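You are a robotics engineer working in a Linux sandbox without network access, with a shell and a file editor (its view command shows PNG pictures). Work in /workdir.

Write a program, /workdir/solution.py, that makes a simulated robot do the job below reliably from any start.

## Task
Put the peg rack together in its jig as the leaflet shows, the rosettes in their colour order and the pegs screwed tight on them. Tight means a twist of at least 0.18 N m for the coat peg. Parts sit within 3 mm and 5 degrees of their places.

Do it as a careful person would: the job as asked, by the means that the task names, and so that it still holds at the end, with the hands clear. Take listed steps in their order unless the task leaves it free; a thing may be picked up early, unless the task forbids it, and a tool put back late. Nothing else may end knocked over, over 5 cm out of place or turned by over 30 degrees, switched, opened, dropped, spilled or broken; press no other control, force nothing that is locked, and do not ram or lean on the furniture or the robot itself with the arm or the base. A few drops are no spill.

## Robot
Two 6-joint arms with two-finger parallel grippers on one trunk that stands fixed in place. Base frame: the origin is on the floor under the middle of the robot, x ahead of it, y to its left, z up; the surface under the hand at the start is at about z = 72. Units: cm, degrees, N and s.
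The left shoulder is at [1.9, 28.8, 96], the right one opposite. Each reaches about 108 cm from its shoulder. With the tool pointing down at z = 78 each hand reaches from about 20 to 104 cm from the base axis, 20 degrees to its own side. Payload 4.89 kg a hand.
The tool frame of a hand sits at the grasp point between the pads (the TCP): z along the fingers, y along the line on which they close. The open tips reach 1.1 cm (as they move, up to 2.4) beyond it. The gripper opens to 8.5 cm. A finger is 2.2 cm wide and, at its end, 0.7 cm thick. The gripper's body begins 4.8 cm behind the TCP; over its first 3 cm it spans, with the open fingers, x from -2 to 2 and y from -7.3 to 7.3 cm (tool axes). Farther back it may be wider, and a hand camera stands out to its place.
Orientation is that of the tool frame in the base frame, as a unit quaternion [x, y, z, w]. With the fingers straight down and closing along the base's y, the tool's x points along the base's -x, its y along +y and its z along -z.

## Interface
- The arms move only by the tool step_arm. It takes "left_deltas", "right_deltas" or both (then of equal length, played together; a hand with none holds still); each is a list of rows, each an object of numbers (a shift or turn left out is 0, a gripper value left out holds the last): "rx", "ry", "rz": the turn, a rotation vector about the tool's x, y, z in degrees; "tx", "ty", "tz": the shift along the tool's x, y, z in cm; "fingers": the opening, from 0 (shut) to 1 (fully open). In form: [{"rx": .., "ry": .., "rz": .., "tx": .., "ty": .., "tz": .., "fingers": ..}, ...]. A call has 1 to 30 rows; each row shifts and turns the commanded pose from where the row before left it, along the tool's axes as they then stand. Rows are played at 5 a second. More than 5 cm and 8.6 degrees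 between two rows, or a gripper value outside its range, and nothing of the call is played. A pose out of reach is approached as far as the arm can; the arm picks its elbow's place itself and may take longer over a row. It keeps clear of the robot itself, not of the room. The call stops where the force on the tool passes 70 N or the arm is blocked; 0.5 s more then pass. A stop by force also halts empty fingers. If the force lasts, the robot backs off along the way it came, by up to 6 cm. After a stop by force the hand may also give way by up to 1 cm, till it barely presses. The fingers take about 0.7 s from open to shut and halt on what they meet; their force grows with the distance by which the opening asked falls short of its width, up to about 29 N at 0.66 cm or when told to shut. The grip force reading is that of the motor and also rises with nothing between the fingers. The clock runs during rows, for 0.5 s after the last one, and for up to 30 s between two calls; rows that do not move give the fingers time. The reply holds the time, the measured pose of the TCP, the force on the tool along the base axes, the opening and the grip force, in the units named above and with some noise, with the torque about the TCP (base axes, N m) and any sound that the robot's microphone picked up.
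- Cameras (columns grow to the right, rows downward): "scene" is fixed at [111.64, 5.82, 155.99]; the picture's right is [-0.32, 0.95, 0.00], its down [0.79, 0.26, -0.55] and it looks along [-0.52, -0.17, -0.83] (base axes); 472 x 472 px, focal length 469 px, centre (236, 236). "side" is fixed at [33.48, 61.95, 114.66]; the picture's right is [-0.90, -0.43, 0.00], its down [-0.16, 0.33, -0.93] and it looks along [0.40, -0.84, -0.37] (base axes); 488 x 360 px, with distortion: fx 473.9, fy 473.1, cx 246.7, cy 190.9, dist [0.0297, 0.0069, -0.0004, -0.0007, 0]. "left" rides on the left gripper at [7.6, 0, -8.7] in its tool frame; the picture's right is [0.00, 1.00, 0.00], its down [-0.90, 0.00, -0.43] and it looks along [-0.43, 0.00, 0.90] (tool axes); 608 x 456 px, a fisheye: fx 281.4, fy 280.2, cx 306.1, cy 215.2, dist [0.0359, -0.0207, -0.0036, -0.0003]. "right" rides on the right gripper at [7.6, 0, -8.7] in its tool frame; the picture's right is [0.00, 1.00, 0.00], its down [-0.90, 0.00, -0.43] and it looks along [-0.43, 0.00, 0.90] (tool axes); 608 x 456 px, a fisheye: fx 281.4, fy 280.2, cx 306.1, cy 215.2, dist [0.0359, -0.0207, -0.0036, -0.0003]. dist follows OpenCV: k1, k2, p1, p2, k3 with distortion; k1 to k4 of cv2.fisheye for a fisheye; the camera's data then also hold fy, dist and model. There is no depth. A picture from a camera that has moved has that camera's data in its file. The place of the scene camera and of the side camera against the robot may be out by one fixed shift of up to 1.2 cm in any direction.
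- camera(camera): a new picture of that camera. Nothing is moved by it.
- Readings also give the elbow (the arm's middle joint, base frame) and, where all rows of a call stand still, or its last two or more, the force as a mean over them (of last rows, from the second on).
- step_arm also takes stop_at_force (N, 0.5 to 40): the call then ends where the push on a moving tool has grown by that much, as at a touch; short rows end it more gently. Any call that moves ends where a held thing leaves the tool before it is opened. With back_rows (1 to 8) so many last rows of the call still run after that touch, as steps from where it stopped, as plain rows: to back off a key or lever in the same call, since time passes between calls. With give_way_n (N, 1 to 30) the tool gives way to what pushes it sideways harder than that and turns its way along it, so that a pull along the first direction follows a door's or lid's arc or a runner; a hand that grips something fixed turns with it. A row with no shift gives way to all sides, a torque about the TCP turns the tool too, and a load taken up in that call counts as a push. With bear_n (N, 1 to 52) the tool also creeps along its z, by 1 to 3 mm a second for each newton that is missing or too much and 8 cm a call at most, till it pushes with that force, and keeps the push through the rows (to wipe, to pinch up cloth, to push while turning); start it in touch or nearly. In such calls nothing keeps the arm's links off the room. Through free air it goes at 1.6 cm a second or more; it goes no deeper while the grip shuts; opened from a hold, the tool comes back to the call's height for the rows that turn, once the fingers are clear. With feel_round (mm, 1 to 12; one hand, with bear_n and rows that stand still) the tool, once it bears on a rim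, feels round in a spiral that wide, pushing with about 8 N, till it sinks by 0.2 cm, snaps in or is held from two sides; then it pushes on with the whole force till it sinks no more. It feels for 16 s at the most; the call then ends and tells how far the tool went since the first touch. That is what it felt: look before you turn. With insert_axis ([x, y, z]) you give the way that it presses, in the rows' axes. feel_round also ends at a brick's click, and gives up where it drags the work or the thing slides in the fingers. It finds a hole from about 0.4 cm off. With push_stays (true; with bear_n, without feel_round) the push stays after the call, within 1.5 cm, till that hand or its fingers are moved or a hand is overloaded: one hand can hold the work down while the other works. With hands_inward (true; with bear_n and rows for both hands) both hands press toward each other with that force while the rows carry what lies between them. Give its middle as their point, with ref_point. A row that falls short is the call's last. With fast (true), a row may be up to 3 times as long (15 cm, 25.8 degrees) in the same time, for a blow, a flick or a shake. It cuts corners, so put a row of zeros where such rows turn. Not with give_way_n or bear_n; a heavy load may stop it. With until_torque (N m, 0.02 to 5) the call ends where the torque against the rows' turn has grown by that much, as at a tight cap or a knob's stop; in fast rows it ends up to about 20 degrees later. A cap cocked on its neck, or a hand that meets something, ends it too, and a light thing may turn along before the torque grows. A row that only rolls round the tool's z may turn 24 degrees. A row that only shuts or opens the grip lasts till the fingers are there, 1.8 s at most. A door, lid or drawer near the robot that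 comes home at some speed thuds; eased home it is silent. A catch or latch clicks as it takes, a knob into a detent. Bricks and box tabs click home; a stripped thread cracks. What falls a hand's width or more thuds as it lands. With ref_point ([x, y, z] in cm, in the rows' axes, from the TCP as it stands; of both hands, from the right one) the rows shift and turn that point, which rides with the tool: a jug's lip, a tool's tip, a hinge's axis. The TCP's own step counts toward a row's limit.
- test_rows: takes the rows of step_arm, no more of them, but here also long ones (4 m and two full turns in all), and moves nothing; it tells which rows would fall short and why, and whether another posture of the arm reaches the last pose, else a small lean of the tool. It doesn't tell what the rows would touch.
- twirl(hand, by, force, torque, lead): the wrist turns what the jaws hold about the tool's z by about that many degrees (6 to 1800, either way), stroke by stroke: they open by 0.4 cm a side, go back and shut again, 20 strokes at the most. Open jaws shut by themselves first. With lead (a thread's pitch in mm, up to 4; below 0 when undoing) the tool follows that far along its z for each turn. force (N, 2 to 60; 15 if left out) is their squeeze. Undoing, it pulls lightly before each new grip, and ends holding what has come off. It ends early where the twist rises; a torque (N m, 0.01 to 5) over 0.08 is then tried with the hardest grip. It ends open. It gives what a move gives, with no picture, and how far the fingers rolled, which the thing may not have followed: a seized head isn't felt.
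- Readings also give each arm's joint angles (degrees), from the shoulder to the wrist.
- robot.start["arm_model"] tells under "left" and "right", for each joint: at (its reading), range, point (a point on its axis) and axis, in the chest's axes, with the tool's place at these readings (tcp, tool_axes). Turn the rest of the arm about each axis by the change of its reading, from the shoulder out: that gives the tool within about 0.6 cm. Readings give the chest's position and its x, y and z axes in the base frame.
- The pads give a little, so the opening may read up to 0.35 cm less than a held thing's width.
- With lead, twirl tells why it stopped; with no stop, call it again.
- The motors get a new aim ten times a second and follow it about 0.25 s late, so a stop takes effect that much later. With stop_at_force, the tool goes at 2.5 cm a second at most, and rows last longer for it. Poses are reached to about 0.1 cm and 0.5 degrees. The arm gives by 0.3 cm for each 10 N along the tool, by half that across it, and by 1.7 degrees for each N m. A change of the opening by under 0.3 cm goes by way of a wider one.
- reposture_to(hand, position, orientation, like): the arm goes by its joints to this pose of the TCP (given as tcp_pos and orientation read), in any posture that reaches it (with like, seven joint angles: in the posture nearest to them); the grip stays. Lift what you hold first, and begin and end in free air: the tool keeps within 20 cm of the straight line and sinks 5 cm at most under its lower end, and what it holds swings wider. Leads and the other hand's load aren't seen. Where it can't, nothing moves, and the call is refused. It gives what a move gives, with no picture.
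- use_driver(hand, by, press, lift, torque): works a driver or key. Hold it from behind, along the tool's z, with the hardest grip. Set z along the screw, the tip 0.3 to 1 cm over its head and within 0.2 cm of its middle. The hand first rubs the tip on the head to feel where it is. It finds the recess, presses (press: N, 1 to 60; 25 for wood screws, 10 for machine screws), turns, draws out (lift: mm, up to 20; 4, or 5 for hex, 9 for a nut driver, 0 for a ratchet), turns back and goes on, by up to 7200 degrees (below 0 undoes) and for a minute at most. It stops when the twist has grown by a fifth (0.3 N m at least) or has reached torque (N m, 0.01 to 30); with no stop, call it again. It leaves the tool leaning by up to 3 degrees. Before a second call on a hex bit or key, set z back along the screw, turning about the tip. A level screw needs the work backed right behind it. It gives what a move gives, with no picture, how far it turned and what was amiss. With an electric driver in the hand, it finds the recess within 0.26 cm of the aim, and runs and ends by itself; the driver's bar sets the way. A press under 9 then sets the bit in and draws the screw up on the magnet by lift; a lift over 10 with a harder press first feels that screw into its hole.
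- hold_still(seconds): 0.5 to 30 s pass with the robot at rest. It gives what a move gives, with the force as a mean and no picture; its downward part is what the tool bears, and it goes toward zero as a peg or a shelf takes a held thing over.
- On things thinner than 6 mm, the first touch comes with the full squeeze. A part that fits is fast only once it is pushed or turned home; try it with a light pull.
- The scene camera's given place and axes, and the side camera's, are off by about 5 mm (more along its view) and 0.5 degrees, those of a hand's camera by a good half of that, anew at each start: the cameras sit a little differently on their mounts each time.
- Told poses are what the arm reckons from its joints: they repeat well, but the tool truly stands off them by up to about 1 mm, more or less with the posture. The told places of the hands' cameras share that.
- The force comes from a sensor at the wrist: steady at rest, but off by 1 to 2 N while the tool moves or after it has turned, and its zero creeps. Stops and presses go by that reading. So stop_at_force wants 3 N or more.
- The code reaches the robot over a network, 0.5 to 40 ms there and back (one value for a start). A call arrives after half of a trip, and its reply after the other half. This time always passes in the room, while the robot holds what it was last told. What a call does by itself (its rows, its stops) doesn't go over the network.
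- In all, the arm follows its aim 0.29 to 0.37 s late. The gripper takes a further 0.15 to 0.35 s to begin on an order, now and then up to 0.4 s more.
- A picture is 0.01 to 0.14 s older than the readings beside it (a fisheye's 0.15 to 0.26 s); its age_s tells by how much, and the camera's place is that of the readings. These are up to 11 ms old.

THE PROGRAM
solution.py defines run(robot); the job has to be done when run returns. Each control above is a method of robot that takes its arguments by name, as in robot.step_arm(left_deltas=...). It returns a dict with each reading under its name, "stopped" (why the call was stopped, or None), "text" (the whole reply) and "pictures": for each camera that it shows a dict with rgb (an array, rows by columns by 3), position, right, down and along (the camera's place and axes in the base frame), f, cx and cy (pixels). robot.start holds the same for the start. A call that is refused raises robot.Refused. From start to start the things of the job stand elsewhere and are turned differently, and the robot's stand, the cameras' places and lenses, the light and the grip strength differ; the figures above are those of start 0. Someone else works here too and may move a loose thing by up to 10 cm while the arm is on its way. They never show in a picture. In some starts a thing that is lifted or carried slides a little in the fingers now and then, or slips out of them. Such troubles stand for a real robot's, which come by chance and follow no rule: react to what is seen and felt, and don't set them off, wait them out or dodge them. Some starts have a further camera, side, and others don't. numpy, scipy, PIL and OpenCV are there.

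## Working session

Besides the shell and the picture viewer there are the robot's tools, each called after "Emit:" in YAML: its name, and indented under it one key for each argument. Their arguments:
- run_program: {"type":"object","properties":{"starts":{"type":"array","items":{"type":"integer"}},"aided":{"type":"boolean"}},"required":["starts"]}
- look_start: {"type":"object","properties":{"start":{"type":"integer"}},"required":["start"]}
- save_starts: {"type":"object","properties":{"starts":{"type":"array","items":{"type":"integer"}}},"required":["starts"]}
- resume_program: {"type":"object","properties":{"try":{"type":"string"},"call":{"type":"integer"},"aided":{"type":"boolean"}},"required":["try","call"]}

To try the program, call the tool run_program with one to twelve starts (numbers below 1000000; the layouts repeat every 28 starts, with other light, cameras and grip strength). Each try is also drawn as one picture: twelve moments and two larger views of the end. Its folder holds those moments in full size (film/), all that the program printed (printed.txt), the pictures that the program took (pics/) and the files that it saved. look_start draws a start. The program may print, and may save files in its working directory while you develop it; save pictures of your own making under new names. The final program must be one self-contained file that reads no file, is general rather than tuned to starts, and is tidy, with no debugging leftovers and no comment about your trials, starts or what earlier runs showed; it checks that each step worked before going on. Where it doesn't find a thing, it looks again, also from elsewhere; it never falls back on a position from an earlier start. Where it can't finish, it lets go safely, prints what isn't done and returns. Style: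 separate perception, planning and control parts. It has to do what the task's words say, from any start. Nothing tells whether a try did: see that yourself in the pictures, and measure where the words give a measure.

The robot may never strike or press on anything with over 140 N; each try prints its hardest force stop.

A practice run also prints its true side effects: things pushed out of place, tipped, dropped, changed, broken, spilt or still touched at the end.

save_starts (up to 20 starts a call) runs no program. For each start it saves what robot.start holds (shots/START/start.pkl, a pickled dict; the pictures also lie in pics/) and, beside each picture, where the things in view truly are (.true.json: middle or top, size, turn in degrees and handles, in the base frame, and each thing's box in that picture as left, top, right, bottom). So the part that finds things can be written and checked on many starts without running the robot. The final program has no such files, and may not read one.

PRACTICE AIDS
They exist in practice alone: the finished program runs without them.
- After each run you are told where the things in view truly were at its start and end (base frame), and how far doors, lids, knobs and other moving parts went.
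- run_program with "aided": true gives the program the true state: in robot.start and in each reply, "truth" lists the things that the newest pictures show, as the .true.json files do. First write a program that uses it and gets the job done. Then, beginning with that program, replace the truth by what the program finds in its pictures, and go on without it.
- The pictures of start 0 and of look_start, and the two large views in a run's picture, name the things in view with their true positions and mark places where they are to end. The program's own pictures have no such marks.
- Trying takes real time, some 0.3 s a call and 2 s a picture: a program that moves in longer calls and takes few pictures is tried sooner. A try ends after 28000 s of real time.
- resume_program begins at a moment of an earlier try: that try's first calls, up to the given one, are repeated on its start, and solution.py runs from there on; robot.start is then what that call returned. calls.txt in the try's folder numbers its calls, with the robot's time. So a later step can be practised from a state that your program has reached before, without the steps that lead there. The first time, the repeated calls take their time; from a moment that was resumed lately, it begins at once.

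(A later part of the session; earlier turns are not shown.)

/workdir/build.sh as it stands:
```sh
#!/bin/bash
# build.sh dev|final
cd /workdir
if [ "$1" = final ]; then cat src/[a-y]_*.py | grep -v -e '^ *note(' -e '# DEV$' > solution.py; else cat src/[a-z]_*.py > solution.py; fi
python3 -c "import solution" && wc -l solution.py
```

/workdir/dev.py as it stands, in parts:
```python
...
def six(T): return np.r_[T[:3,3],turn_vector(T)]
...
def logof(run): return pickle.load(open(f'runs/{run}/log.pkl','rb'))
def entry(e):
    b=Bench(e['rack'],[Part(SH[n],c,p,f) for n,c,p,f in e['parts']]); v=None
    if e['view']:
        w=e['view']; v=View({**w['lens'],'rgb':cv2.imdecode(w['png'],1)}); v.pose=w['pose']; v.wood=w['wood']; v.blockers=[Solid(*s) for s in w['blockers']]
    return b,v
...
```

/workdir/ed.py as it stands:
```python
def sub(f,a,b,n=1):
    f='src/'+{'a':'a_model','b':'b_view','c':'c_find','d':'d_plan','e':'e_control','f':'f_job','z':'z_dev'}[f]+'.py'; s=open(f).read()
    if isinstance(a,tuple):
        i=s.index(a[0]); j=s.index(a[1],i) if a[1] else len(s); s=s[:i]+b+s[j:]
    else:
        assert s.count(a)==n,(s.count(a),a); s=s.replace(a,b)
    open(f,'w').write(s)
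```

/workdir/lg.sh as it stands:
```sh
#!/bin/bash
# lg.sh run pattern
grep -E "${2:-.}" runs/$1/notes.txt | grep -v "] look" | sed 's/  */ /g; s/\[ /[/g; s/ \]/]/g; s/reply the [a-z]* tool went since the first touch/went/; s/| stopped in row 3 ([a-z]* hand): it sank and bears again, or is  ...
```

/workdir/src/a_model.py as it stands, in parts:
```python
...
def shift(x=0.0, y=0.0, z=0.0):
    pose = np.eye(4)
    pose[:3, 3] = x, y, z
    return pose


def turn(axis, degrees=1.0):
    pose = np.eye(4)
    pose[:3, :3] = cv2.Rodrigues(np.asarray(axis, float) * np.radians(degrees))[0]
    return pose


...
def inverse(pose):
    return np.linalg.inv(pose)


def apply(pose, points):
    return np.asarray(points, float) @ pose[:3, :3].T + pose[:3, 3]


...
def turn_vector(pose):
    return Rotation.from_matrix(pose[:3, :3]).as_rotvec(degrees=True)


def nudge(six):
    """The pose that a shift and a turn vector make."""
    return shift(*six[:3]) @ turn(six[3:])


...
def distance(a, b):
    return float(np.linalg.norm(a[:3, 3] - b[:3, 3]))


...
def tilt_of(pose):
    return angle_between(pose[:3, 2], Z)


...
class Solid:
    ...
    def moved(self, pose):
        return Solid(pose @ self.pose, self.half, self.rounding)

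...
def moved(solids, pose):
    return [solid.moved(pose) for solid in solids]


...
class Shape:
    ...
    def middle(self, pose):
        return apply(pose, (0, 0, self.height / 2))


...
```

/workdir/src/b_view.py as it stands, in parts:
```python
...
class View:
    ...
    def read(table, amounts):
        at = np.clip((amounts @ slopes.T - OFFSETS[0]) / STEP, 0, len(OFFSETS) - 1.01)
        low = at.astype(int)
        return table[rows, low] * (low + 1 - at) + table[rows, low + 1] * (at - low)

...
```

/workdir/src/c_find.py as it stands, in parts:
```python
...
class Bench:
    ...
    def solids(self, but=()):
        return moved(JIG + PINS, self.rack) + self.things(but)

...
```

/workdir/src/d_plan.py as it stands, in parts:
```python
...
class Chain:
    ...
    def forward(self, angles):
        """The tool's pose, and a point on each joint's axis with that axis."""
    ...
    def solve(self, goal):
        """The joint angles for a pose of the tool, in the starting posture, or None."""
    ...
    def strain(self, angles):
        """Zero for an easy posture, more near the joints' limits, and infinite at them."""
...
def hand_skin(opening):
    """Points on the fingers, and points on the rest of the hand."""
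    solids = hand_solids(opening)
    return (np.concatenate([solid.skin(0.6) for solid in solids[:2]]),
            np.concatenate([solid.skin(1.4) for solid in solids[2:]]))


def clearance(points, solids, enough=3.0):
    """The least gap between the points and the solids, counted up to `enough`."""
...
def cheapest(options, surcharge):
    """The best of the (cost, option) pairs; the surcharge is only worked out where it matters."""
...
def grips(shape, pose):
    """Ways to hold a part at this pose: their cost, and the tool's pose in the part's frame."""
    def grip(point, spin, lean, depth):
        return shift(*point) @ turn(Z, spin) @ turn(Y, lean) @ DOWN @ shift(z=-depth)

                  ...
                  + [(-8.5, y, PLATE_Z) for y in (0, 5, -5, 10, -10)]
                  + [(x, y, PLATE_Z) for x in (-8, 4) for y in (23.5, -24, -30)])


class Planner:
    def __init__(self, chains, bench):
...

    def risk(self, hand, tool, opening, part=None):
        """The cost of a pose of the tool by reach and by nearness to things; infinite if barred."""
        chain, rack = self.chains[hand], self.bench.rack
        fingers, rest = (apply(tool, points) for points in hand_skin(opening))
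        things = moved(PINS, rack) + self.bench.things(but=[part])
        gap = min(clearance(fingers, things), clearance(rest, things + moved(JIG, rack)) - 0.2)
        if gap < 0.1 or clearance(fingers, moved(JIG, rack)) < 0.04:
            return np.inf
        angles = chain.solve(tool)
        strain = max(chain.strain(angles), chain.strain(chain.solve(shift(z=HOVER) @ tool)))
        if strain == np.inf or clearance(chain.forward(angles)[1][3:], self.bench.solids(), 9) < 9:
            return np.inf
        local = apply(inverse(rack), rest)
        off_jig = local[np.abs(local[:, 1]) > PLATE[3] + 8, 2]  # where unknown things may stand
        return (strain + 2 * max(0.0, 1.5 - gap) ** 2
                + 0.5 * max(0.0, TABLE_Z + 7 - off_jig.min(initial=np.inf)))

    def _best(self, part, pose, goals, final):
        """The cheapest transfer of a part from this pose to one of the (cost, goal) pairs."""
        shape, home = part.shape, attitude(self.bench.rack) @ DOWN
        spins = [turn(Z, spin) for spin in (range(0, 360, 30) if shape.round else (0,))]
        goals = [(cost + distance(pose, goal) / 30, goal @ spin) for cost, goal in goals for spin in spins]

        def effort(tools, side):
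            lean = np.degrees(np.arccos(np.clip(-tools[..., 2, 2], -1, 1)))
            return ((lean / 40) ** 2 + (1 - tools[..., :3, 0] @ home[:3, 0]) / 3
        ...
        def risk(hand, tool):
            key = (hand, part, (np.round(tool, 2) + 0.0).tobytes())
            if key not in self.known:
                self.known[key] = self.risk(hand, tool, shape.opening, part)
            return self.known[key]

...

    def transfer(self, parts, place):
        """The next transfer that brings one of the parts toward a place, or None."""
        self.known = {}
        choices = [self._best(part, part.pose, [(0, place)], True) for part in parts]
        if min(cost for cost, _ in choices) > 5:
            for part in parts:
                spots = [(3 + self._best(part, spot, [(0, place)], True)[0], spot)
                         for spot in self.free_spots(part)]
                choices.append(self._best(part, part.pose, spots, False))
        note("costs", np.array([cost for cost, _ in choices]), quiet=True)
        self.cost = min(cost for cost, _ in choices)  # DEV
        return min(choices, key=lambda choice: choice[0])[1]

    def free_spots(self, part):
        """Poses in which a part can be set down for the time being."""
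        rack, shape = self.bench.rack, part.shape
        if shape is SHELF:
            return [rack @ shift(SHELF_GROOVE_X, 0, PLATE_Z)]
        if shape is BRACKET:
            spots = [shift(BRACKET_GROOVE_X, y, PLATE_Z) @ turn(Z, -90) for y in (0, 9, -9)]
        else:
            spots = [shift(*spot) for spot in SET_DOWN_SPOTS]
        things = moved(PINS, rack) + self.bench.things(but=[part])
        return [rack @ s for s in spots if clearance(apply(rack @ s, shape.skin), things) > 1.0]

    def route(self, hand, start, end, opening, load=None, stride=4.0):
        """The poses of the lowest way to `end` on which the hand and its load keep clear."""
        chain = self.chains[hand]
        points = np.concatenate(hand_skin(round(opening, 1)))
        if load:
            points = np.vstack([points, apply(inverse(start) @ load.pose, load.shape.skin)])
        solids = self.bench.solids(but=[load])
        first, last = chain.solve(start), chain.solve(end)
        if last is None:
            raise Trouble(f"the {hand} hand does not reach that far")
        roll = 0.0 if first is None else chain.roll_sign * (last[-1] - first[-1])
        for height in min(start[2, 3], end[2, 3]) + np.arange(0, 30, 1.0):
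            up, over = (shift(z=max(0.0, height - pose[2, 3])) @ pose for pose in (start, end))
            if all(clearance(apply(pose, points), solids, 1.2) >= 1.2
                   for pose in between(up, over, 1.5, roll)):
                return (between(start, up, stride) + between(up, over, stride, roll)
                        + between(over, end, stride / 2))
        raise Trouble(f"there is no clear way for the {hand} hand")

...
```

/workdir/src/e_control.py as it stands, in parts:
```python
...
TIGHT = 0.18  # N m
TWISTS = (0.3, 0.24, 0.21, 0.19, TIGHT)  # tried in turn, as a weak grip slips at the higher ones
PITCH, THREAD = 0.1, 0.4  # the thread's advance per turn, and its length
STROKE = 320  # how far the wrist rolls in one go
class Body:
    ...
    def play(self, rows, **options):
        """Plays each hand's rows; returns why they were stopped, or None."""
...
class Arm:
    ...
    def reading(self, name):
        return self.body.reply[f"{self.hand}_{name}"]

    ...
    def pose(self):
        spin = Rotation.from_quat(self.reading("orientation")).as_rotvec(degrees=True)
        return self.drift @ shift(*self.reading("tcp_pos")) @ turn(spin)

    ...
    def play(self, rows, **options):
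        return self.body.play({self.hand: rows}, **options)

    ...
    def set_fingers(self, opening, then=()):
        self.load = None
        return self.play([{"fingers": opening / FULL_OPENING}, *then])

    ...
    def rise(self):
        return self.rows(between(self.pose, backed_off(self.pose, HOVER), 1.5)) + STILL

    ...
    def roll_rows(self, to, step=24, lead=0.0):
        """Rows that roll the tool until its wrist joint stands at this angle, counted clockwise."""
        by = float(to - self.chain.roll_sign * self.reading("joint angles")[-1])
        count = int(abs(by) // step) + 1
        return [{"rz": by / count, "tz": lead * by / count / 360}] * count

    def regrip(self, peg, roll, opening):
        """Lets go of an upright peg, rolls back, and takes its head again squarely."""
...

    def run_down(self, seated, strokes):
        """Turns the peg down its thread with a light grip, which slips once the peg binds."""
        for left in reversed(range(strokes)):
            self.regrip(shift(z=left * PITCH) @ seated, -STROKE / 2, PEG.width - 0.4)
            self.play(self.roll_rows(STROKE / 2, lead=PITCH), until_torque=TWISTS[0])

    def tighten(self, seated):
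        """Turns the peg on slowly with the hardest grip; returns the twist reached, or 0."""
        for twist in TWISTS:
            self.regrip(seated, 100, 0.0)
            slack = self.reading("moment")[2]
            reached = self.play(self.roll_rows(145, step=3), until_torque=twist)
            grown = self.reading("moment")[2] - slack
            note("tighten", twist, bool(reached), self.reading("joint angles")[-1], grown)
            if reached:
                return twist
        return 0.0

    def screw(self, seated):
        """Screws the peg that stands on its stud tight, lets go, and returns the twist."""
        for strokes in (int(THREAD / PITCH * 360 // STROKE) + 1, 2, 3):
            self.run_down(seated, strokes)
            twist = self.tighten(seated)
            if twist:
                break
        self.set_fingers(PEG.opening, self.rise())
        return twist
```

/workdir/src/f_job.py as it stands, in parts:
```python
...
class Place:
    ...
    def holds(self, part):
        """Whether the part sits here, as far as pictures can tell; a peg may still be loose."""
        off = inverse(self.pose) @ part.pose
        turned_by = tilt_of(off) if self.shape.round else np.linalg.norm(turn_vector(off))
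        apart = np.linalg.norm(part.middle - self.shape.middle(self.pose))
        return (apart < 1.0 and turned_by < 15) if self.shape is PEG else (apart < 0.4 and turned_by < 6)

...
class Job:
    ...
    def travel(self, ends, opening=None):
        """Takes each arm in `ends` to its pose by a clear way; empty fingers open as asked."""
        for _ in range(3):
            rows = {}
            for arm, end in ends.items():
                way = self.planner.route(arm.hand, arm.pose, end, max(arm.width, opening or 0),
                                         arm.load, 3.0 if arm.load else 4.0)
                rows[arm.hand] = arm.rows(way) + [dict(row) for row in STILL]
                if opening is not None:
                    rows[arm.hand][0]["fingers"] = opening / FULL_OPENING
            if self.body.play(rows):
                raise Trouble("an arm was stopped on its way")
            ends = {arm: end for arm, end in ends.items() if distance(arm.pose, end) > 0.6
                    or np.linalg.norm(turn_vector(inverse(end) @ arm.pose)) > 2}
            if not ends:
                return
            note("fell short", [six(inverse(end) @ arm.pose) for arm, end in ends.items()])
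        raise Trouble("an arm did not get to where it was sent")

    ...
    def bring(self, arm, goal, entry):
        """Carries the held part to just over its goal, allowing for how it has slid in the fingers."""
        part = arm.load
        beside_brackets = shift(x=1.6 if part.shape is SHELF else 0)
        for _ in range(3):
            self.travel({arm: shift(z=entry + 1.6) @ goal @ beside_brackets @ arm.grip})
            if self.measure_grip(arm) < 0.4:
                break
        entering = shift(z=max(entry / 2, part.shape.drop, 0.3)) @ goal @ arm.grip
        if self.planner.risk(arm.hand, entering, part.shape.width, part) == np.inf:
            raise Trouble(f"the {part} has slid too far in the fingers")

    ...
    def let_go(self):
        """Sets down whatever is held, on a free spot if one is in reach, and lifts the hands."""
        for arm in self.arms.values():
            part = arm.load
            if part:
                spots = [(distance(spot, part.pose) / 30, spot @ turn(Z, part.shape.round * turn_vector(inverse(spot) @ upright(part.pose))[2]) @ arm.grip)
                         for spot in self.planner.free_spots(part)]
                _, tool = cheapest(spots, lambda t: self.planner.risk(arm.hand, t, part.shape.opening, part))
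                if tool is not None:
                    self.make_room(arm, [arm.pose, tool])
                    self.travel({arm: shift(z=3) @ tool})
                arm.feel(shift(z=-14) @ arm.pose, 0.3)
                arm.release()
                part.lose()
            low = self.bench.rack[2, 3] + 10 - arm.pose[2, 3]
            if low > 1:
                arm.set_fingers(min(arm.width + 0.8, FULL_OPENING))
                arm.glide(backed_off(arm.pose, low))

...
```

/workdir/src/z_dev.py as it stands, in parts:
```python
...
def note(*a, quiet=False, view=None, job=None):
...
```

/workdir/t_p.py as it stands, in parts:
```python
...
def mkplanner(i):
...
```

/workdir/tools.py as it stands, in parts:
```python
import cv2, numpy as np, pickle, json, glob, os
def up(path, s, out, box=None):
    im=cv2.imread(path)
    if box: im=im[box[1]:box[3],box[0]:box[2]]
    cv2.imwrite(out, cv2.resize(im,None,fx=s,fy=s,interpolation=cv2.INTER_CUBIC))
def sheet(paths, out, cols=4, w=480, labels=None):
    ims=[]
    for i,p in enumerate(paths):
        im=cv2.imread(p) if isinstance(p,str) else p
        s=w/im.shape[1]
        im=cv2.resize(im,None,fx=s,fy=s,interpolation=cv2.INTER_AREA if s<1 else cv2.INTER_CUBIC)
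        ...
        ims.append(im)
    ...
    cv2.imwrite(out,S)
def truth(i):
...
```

```bash
cd /workdir && cat dev.py; cat ov.py lt.py
```

```text
import glob,pickle,time,sys,json
for _f in sorted(glob.glob('src/[a-y]_*.py')): exec(compile(open(_f).read(),_f,'exec'))
from tools import sheet,truth
from cam import save,bright,grid
np.set_printoptions(precision=2,suppress=True,linewidth=200)
def toolpose(p):
    return shift(*p['tcp'])@turn(Rotation.from_quat(p['quat']).as_rotvec(degrees=True))
def mkview(p):
    v=View(p); v.tool=toolpose(p); v.blockers=moved(hand_solids(p.get('w',8.5))[:-2],v.tool); v.hand=p['hand']; return v
def draw(v,pts,s=2,im=None,col=(0,255,255)):
    if im is None: im=cv2.resize(bright(v.rgb,.75),None,fx=s,fy=s,interpolation=cv2.INTER_CUBIC)
    for u in v.project(pts): cv2.circle(im,tuple(np.int32(np.clip((u+.5)*s-.5,-99,9999)*16)),10,col,-1,cv2.LINE_AA,4)
    return im
def ortho(v,F,xr,yr,z,res):
    P=lattice(np.arange(xr[1],xr[0],-1/res),np.arange(yr[1],yr[0],-1/res),[z])[:,:,0]
    return np.clip(sample(v.rgb,v.project(apply(F,P))),0,255).astype(np.uint8)

def six(T): return np.r_[T[:3,3],turn_vector(T)]
def note(*a,quiet=False):
    if not quiet: print(*[round(x,2) if isinstance(x,float) else x for x in a])
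def tparts(T):
    out=[]
    for t in T:
        c=np.array(t.get('centre',[0,0,0]),float);n=t['name']
        if n=='coat peg':
            if t['tilt']<5: out.append(Part(PEG,'peg',shift(*c)@shift(z=-2.8)))
            else: out.append(Part(PEG,'peg',shift(*c)@turn(X,t['tilt'])@shift(z=-2.8)))
        elif 'rosette' in n: out.append(Part(ROSETTE,n.split()[0],shift(*c)@shift(z=-.4)))
        elif 'bracket' in n: out.append(Part(BRACKET,'ply',shift(*c)@turn(Z,-90)@shift(z=-3.6)))
        elif n=='rack shelf': out.append(Part(SHELF,'wood',shift(*c)@shift(z=-4.2)))
    return out
def load(s,idx=(0,2,3,5,6,7)):
    D=pickle.load(open(f'runs/006_start{s}/shots.pkl','rb')); B=shift(*D['c'][:2],74.7)
    V=[mkview(p) for i,p in enumerate(D['shots']) if i//2 in idx]
    b=Bench(B@nudge([.6,-.5,0,0,0,1]))
    for v in V: v.wood=b.wood_tone(v)
    R=[]
    for h in ('left','right'):
        m,r,sup=fit_jig([v for v in V if v.hand==h],b,(.35,.35,.35,.5,.5,.5),(.8,.8,0,0,0,1.2)); R.append(six(inverse(B)@r))
        print(s,h,six(m),R[-1],round(sup,2))
    b.rack=B@nudge(np.mean(R,0))
    return b,V,tparts(truth(s%28))
def crop(v,part,b,pose=None,size=250,half=None,solids=None):
    pose=part.pose if pose is None else pose
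    P,T=outline(part.shape,pose,v.pose[:3,3]); ok=v.shows(P,b.solids(but=[part]) if solids is None else solids)
    if ok.sum()<25: return None
    uv=v.project(P); c=(uv.min(0)+uv.max(0))/2; h=half or (uv.max(0)-uv.min(0)).max()/2+8; s=size/2/h
    im=cv2.warpAffine(bright(v.rgb,.8),np.array([[s,0,size/2-s*c[0]],[0,s,size/2-s*c[1]]]),(size,size),flags=cv2.INTER_CUBIC)
    sup=probe(v,P,T,part.colour,[np.eye(4)])[1][:,len(OFFSETS)//2]
    for u,k,o in zip(uv,sup,ok):
        cv2.circle(im,tuple(np.int32(((u-c)*s+size/2)*16)),14,(0,0,0) if not o else (0,255,0) if k>.35 else (0,80,255) if k>.15 else (255,0,0),-1,cv2.LINE_AA,4)
    return im[...,::-1].copy()
NOM=shift(7.62,0,-8.68)@turn(Y,-25.5)@turn(Z,90)
def mk2(p,w=8.5):
    v=View(p); v.tool=v.pose@inverse(NOM); v.blockers=moved(hand_solids(w)[:-2],v.tool); return v
SH={s.name:s for s in (ROSETTE,PEG,BRACKET,SHELF,LEAFLET)}
def logof(run): return pickle.load(open(f'runs/{run}/log.pkl','rb'))
def entry(e):
    b=Bench(e['rack'],[Part(SH[n],c,p,f) for n,c,p,f in e['parts']]); v=None
    if e['view']:
        w=e['view']; v=View({**w['lens'],'rgb':cv2.imdecode(w['png'],1)}); v.pose=w['pose']; v.wood=w['wood']; v.blockers=[Solid(*s) for s in w['blockers']]
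    return b,v
def overlay(b,v,s=2):
    im=None
    for p in b.parts:
        if p.pose is not None:
            P,_=outline(p.shape,p.pose,v.pose[:3,3]); im=draw(v,P[v.shows(P,b.solids(but=[p]))],s,im)
    for r,z in((BACK,0),(PLATE,PLATE_Z)):
        P=apply(b.rack,rim(r,z,.8)[0]); im=draw(v,P[v.shows(P,b.solids())],s,im,(255,0,255))
    return draw(v,apply(b.rack,[(STUD_X,y,STUD_TOP) for y in STUD_YS]),s,im,(255,0,0))
exec(open('dev.py').read())
L=logof(sys.argv[1]); ims=[]
for e in L:
    if e['n'] in map(int,sys.argv[2:]) and e['view']:
        b,v=entry(e); ims.append(overlay(b,v)[...,::-1].copy())
sheet(ims,'tmp/o.png',2,900 if len(ims)<3 else 760)
exec(open('dev.py').read())
L=logof(sys.argv[1]); a,b_=map(int,sys.argv[2:4]); pat=sys.argv[4:] 
for e in L:
    if a<=e['n']<=b_ and e['truth']:
        print(e['n'],e['tag'],'rack',e['rack'][:3,3],*[f"{t['name'].split()[-1 if 'ros' not in t['name'] else 0]} {t['centre']} y{t['yaw']:.0f} t{t['tilt']}" for t in e['truth'] if any(p in t['name'] for p in pat) and (t['centre'][2]>76 or 'peg' not in t['name'])])
```

```bash
cd /workdir && cat > tmp/q.py <<'E'
exec(open('dev.py').read())
for i in (5,9,10,11,12,13,20,21,26,27):
    T=truth(i); c=[np.array(t['centre'][:2])-({'red':1,'yellow':-11,'blue':-5,'green':7}[t['name'].split()[0]],27) for t in T if 'rosette' in t['name']][0]
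    for t in T:
        if t['name']=='coat peg' and t['tilt']>5: print(i,c,np.array(t['centre'])-(*c,74.7),{k:v for k,v in t.items() if k not in('centre','name','box')})
for r in ('012_start41','012_start37','012_start48','010_start12'):
    L=logof(r); e=[e for e in L if e['tag']=='sheet'][0]
    for n,c,p,f in e['parts']:
        if n=='peg' and tilt_of(p)>5: print(r,apply(inverse(e['rack']),PEG.middle(p)),p[:3,2],np.degrees(np.arctan2(p[1,2],p[0,2])))
E
python3 tmp/q.py; ./lg.sh 012_start41 'transfer|trouble|find peg' 200 | sed -n 1,40p
```

```text
5 [73.5 -3. ] [ -6.5 -34.   -1.2] {'size': [2.8, 2.8, 5.6], 'yaw': 4.0, 'tilt': 95, 'foot_top_z': [71.5, 75.6]}
9 [73.5  2. ] [-11.7 -34.9  -1.5] {'size': [2.8, 2.8, 5.6], 'yaw': 6.0, 'tilt': 83, 'foot_top_z': [71.3, 75.1]}
10 [68.5 -3. ] [  3.  -34.8  -1.5] {'size': [2.8, 2.8, 5.6], 'yaw': 6.0, 'tilt': 83, 'foot_top_z': [70.9, 75.5]}
11 [68.5  2. ] [ -9.3 -34.8  -1.5] {'size': [2.8, 2.8, 5.6], 'yaw': 12.0, 'tilt': 83, 'foot_top_z': [71.0, 75.4]}
12 [63.5  2. ] [-18.6 -34.6  -1.5] {'size': [2.8, 2.8, 5.6], 'yaw': 0.0, 'tilt': 82, 'foot_top_z': [71.0, 75.4]}
13 [83.5 -3. ] [ 12.1 -34.9  -1.5] {'size': [2.8, 2.8, 5.6], 'yaw': 1.0, 'tilt': 82, 'foot_top_z': [71.0, 75.4]}
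20 [83.5 -8. ] [  5.1 -34.8  -1.5] {'size': [2.8, 2.8, 5.6], 'yaw': -144.0, 'tilt': 83, 'foot_top_z': [71.3, 75.1]}
21 [68.5 -8. ] [ -6.1 -34.8  -1.5] {'size': [2.8, 2.8, 5.6], 'yaw': 178.0, 'tilt': 83, 'foot_top_z': [71.0, 75.4]}
26 [63.5 -3. ] [  2.7 -34.1  -1.2] {'size': [2.8, 2.8, 5.6], 'yaw': -12.0, 'tilt': 95, 'foot_top_z': [71.5, 75.6]}
27 [73.5  2. ] [ -6.9 -34.8  -1.5] {'size': [2.8, 2.8, 5.6], 'yaw': 14.0, 'tilt': 83, 'foot_top_z': [71.0, 75.4]}
012_start41 [ 12.08 -34.79  -1.43] [ 0.35 -0.93  0.07] -69.27813466559243
012_start37 [-11.71 -34.8   -1.49] [ 0.09 -0.99  0.09] -84.931012264063
012_start48 [  5.08 -34.71  -1.41] [-0.02 -0.99  0.12] -90.94070429636417
010_start12 [-18.56 -34.54  -1.65] [-0.28 -0.94  0.18] -106.58981277404935
[19 p10 43s] find peg 0.54 [12.08 -34.79 -1.43] 86.05
[19 p10 43s] find peg 0.51 [10.55 -24.31 1.] 0.0
[19 p10 43s] find peg 0.4 [-12.14 -30.33 1.] 0.0
[19 p10 43s] find peg 0.38 [-10.66 -22.25 1.] 0.0
[22 p11 77s] ==== transfer blue rosette 5.64 left False [-5.05 26.98 1.15 0 0 0.69] [1.5 3. 1.95 0 0 0.]
[39 p15 115s] ==== transfer blue rosette 1.55 right True [1.51 3.07 2.45 0 0 0.] [-2.8 -13.5 2.45 0 0 0.]
[57 p20 141s] ==== transfer green rosette 2.04 left True [6.97 26.98 1.15 0 0 -15.18] [-2.8 -5.5 1.95 0 0 0.]
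[77 p25 187s] ==== transfer yellow rosette 0.44 left True [-11.05 26.98 1.15 0 0 -0.71] [-2.8 5.5 1.95 0 0 0.]
[95 p30 212s] ==== transfer red rosette 0.06 left True [0.97 26.97 1.15 0 0 0.84] [-2.8 13.5 1.95 0 0 0.]
[113 p35 234s] ==== transfer peg 4.11 right False [-10.66 -22.25 3.85 0 0 1.76] [-8.5 -10. 3.85 0 0 0.]
[128 p39 282s] ==== transfer peg 0.84 left True [-8.46 -10.05 3.85 0 0 0.] [-2.8 13.5 6.45 0 0 0.]
[161 p43 363s] ==== transfer peg 0.99 right True [-12.14 -30.33 3.85 0 0 -1.85] [-2.8 5.5 6.45 0 0 0.]
[194 p47 440s] ==== transfer peg 1.14 right True [10.55 -24.31 3.85 0 0 -45.1] [-2.8 -5.5 6.45 0 0 -0.]
[227 p51 514s] trouble there is no way to take hold of a peg
[234 p54 531s] find peg 0.59 [12.01 -34.82 -1.45] 84.64
[234 p54 531s] trouble there is no way to take hold of a peg
[241 p57 548s] find peg 0.53 [11.95 -34.83 -1.3] 94.56
[241 p57 548s] trouble there is no way to take hold of a peg
[248 p60 560s] find peg 0.53 [11.94 -34.81 -1.3] 94.13
[248 p60 560s] trouble there is no way to take hold of a peg
[255 p63 572s] find peg 0.59 [12. -34.79 -1.48] 84.61
[255 p63 572s] trouble there is no way to take hold of a peg
[262 p66 588s] find peg 0.53 [11.92 -34.83 -1.26] 95.23
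[262 p66 588s] trouble there is no way to take hold of a peg
[269 p69 600s] find peg 0.52 [11.92 -34.8 -1.3] 70.07
[269 p69 600s] ==== transfer peg 7.5 right False [12.32 -36.49 0.33 0.06 -0.05 103.32] [-7.53 -24.81 3.19 36.47 63.17 -52.08]
[286 p73 638s] ==== transfer peg 0.03 right True [-8.02 -24.03 3.85 0 0 -5.24] [-2.8 -13.5 6.45 0 0 0.]
[319 p77 711s] ==== transfer bracket 0.72 left True [-12.08 8.17 4.6 0 0 -89.86] [2.05 18. 5. 0 0 0.]
[336 p82 739s] ==== transfer bracket 0.97 right True [-11.92 -9.73 4.6 0 0 -89.9] [2.05 0 5. 0 0 0.]
[354 p87 770s] ==== transfer bracket 1.0 right True [-12.05 -0.84 4.6 0 0 -89.98] [2.05 -18. 5. 0 0 0.]
[371 p92 796s] ==== transfer shelf 4.52 right True [9.83 -4.6 5.61 28.19 28.19 -86.76] [4.2 -4.59 6.01 28.19 28.19 -86.76]
[382 p95 813s] trouble the shelf has slid too far in the fingers
```

```bash
cd /workdir && cat > tmp/q.py <<'E'
exec(open('t_p.py').read().split("if __name__")[0])
s,b,pl=mkplanner(13)
L=logof('012_start41'); e=[e for e in L if e['n']>=225][0]
b,_=entry(e); pl.bench=b
p=[p for p in b.parts if p.shape is PEG and p.pose is not None and tilt_of(p.pose)>5][0]
ch=pl.chains['right']; print(ch.low,ch.high, ch.points)
for c,g in grips(PEG,p.pose):
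    t=p.pose@g
    if tilt_of(t)>130 and 0.4<c<.5:
        a=ch.solve(t); a2=ch.solve(shift(z=HOVER)@t); print(round(180-tilt_of(t)),round(180-tilt_of(g)),a,ch.strain(a),ch.strain(a2),pl.risk('right',t,PEG.opening,p))
E
python3 tmp/q.py
```

```text
[-170.  -95.    2.  -66. -170. -175.] [170. 112. 164. 273. 170. 175.] [[  6.   -41.98  95.99]
 [  4.08 -28.31  95.99]
 [ 15.69 -39.91 137.33]
 [ 53.72 -34.59 129.47]
 [ 51.97 -22.01 129.47]
 [ 61.87 -20.62 119.48]]
46 40 None inf inf inf
36 50 None inf inf inf
26 60 None inf inf inf
16 70 None inf inf inf
6 80 [  -8.55   77.11   21.7    95.83   84.72 -119.41] 1.4121118454086203 1.8411529775138566 3.159888789357233
6 80 [-8.55 77.11 21.7  95.83 84.72 60.59] 1.4121118454086212 1.8411529775138513 3.1598887893572276
16 70 None inf inf inf
26 60 None inf inf inf
36 50 None inf inf inf
46 40 None inf inf inf
```

```bash
cd /workdir && cat > tmp/e.py <<'E'
from ed import sub
# tightening
sub('e','TWISTS = (0.3, 0.24, 0.21, 0.19, TIGHT)  # tried in turn, as a weak grip slips at the higher ones\n',
 'RUNS_FREE = 0.09  # N m: with less twist than this, a peg is not yet down on its rosette\n')
sub('e',('    def run_down(',None),'''    def run_down(self, seated, strokes):
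        """Turns the peg down its thread with a light grip, which slips once the peg binds."""
        for left in reversed(range(strokes)):
            self.regrip(shift(z=left * PITCH) @ seated, -STROKE / 2, PEG.width - 0.4)
            self.play(self.roll_rows(STROKE / 2, lead=PITCH))

    def tighten(self, seated):
        """Turns the peg on a little with the hardest grip; returns the twist that this took.

        The wrist sensor's zero changes with the roll, so it is read again once the fingers are open.
        """
        self.regrip(seated, 100, 0.0)
        self.play(self.roll_rows(118, step=3))
        loaded = self.reading("moment")[2]
        self.set_fingers(PEG.width + 1.3)
        note("tighten", loaded - self.reading("moment")[2])
        return loaded - self.reading("moment")[2]

    def screw(self, seated):
        """Screws the peg that stands on its stud tight, lets go, and returns the twist."""
        self.run_down(seated, int(THREAD / PITCH * 360 // STROKE) + 1)
        before = twist = 0.0
        for _ in range(10):
            before, twist = twist, self.tighten(seated)
            if max(before, twist) < RUNS_FREE:
                self.run_down(seated, 1)
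            elif twist > 1.6 * TIGHT or min(before, twist) > 1.15 * TIGHT:
                break
        self.set_fingers(PEG.opening, self.rise())
        return max(before, twist)
''')
# planner
sub('d',('    def risk(','    def _best('),'''    def gaps(self, tool, opening, part):
        """How near the fingers come to the jig, and how near the hand comes to anything otherwise."""
        fingers, rest = (apply(tool, points) for points in hand_skin(opening))
        jig = moved(JIG, self.bench.rack)
        things = moved(PINS, self.bench.rack) + self.bench.things(but=[part])
        return clearance(fingers, jig), min(clearance(fingers, things), clearance(rest, things + jig) - 0.2)

    def possible(self, hand, tool, opening, part):
        """Whether the tool can take this pose at all, with nothing to spare."""
        return min(self.gaps(tool, opening, part)) > -0.15 and self.chains[hand].solve(tool) is not None

    def risk(self, hand, tool, opening, part=None):
        """The cost of a pose of the tool by reach and by nearness to things; infinite if barred."""
        over_jig, gap = self.gaps(tool, opening, part)
        if gap < 0.1 or over_jig < 0.04:
            return np.inf
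        chain = self.chains[hand]
        angles = chain.solve(tool)
        strain = max(chain.strain(angles), chain.strain(chain.solve(shift(z=HOVER) @ tool)))
        if strain == np.inf or clearance(chain.forward(angles)[1][3:], self.bench.solids(), 9) < 9:
            return np.inf
        body = apply(inverse(self.bench.rack) @ tool, hand_skin(opening)[1])
        off_jig = body[np.abs(body[:, 1]) > PLATE[3] + 8, 2]  # where unknown things may stand
        return (strain + 2 * max(0.0, 1.5 - gap) ** 2
                + 0.5 * max(0.0, TABLE_Z + 7 - off_jig.min(initial=np.inf)))

''')
sub('d',('    def transfer(','    def route('),'''    def transfer(self, parts, place):
        """The next transfer that brings one of the parts toward a place, or None.

        Where no grip serves for the whole way, the part is first stood on a free spot; a peg that
        lies too awkwardly even for that is first laid down elsewhere.
        """
        self.known = {}
        goals = {part: [(0, place)] for part in parts}
        choices = [self._best(part, part.pose, goals[part], True) for part in parts]
        for lying, acceptable in ((False, 5), (True, 14)):
            if min(cost for cost, _ in choices) <= acceptable:
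                break
            for part in parts:
                onward = [(3 + self._best(part, spot, goals[part], not lying)[0], spot)
                          for spot in self.free_spots(part, lying)]
                goals[part] = [(cost, spot) for cost, spot in onward if cost < np.inf]
                choices.append(self._best(part, part.pose, goals[part], False))
        self.cost = min(cost for cost, _ in choices)  # DEV
        return min(choices, key=lambda choice: choice[0])[1]

    def free_spots(self, part, lying=False):
        """Poses in which a part can be stood, or a peg laid down, for the time being."""
        rack, shape = self.bench.rack, part.shape
        if lying:
            spots = [shift(x, y, PLATE_Z) @ turn(Z, yaw) @ PEG_ON_ITS_SIDE
                     for x, y in LAY_DOWN_SPOTS for yaw in (0, 180, 270) if shape is PEG]
        elif shape is SHELF:
            return [rack @ shift(SHELF_GROOVE_X, 0, PLATE_Z)]
        elif shape is BRACKET:
            spots = [shift(BRACKET_GROOVE_X, y, PLATE_Z) @ turn(Z, -90) for y in (0, 9, -9)]
        else:
            spots = [shift(*spot) for spot in SET_DOWN_SPOTS]
        things = moved(PINS, rack) + self.bench.things(but=[part])
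        return [rack @ s for s in spots if clearance(apply(rack @ s, shape.skin), things) > 1.0]

''')
sub('d','''for y in (23.5, -24, -30)])
''','''for y in (23.5, -24, -30)])
LAY_DOWN_SPOTS = ((-11.5, -18), (-11.5, 18), (-11.5, -22.5), (-11.5, 22))
PEG_ON_ITS_SIDE = shift(z=1.24) @ turn(X, 83) @ shift(z=-PEG.height / 2)
''')
sub('f','if self.planner.risk(arm.hand, entering, part.shape.width, part) == np.inf:','if not self.planner.possible(arm.hand, entering, part.shape.width, part):')
E
python3 tmp/e.py 2>&1 || PYTHONPATH=. python3 tmp/e.py
cat > tmp/q.py <<'E'
exec(open('t_p.py').read().split("if __name__")[0])
s,b,pl=mkplanner(13)
L=logof('012_start41'); e=[e for e in L if e['n']>=225][0]
b,_=entry(e); pl.bench=b
p=[p for p in b.parts if p.shape is PEG and p.pose is not None and tilt_of(p.pose)>5][0]
for k in range(3):
    t=time.time(); tr=pl.transfer([p],b.rack@shift(STUD_X,-13.5,.8))
    f=lambda T:np.int32(np.round(six(inverse(b.rack)@T@tr.grip@DOWN)))
    print(pl.cost,tr.hand,f(p.pose),f(tr.goal),time.time()-t); p.pose=tr.goal
E
PYTHONPATH=. python3 tmp/q.py
```

```text
Traceback (most recent call last):
  File "/workdir/tmp/q.py", line 1, in <module>
    exec(open('t_p.py').read().split("if __name__")[0])
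    ~~~~^^^^^^^^^^^^^^^^^^^^^^^^^^^^^^^^^^^^^^^^^^^^^^^
  File "<string>", line 1, in <module>
  File "<string>", line 2, in <module>
  File "src/a_model.py", line 10, in <module>
    import cv2
ModuleNotFoundError: No module named 'cv2'
```

```bash
cd /workdir && echo $PYTHONPATH; grep -c "LAY_DOWN_SPOTS" src/d_plan.py; python3 tmp/q.py
```

```text
2
12.363038165547891 right [ 13 -37   0   6  -4 111] [-13 -22   1   0  -3   0] 29.76423954963684
5.426185080793157 right [-14 -22   1   0 -43   0] [ -7 -24   4  10  39 -29] 3.458465576171875
0.02531619145487729 right [ -8 -24   4   0   0  -2] [ -3 -14   6   0   0   0] 0.030467748641967773
```

```bash
cd /workdir && cat > tmp/e.py <<'E'
from ed import sub
sub('d','''    def route(''','''    def refuge(self, hand, part, grip):
        """The tool's pose for standing a held part on a free spot nearby, or None."""
        def surcharge(tool):
            if not self.possible(hand, shift(z=part.shape.drop) @ tool, part.shape.opening, part):
                return np.inf
            return min(self.risk(hand, tool, part.shape.opening, part), 6)

        spins = range(0, 360, 45) if part.shape.round else (0,)
        tools = [spot @ turn(Z, spin) @ grip for spot in self.free_spots(part) for spin in spins]
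        now = part.pose @ grip
        return cheapest([(distance(now, tool) / 30 + angle_of(inverse(now) @ tool) / 90, tool)
                         for tool in tools], surcharge)[1]

    def route(''')
sub('a','''def nudge(''','''def angle_of(pose):
    return float(np.linalg.norm(turn_vector(pose)))


def nudge(''')
sub('f','np.linalg.norm(turn_vector(off))','angle_of(off)')
sub('f','np.linalg.norm(turn_vector(inverse(end) @ arm.pose))','angle_of(inverse(end) @ arm.pose)')
sub('f',('                spots = [(distance(spot','                if tool is not None'),'''                tool = self.planner.refuge(arm.hand, part, arm.grip)
''')
E
python3 tmp/e.py && ./build.sh dev
```

```text
1719 solution.py
```

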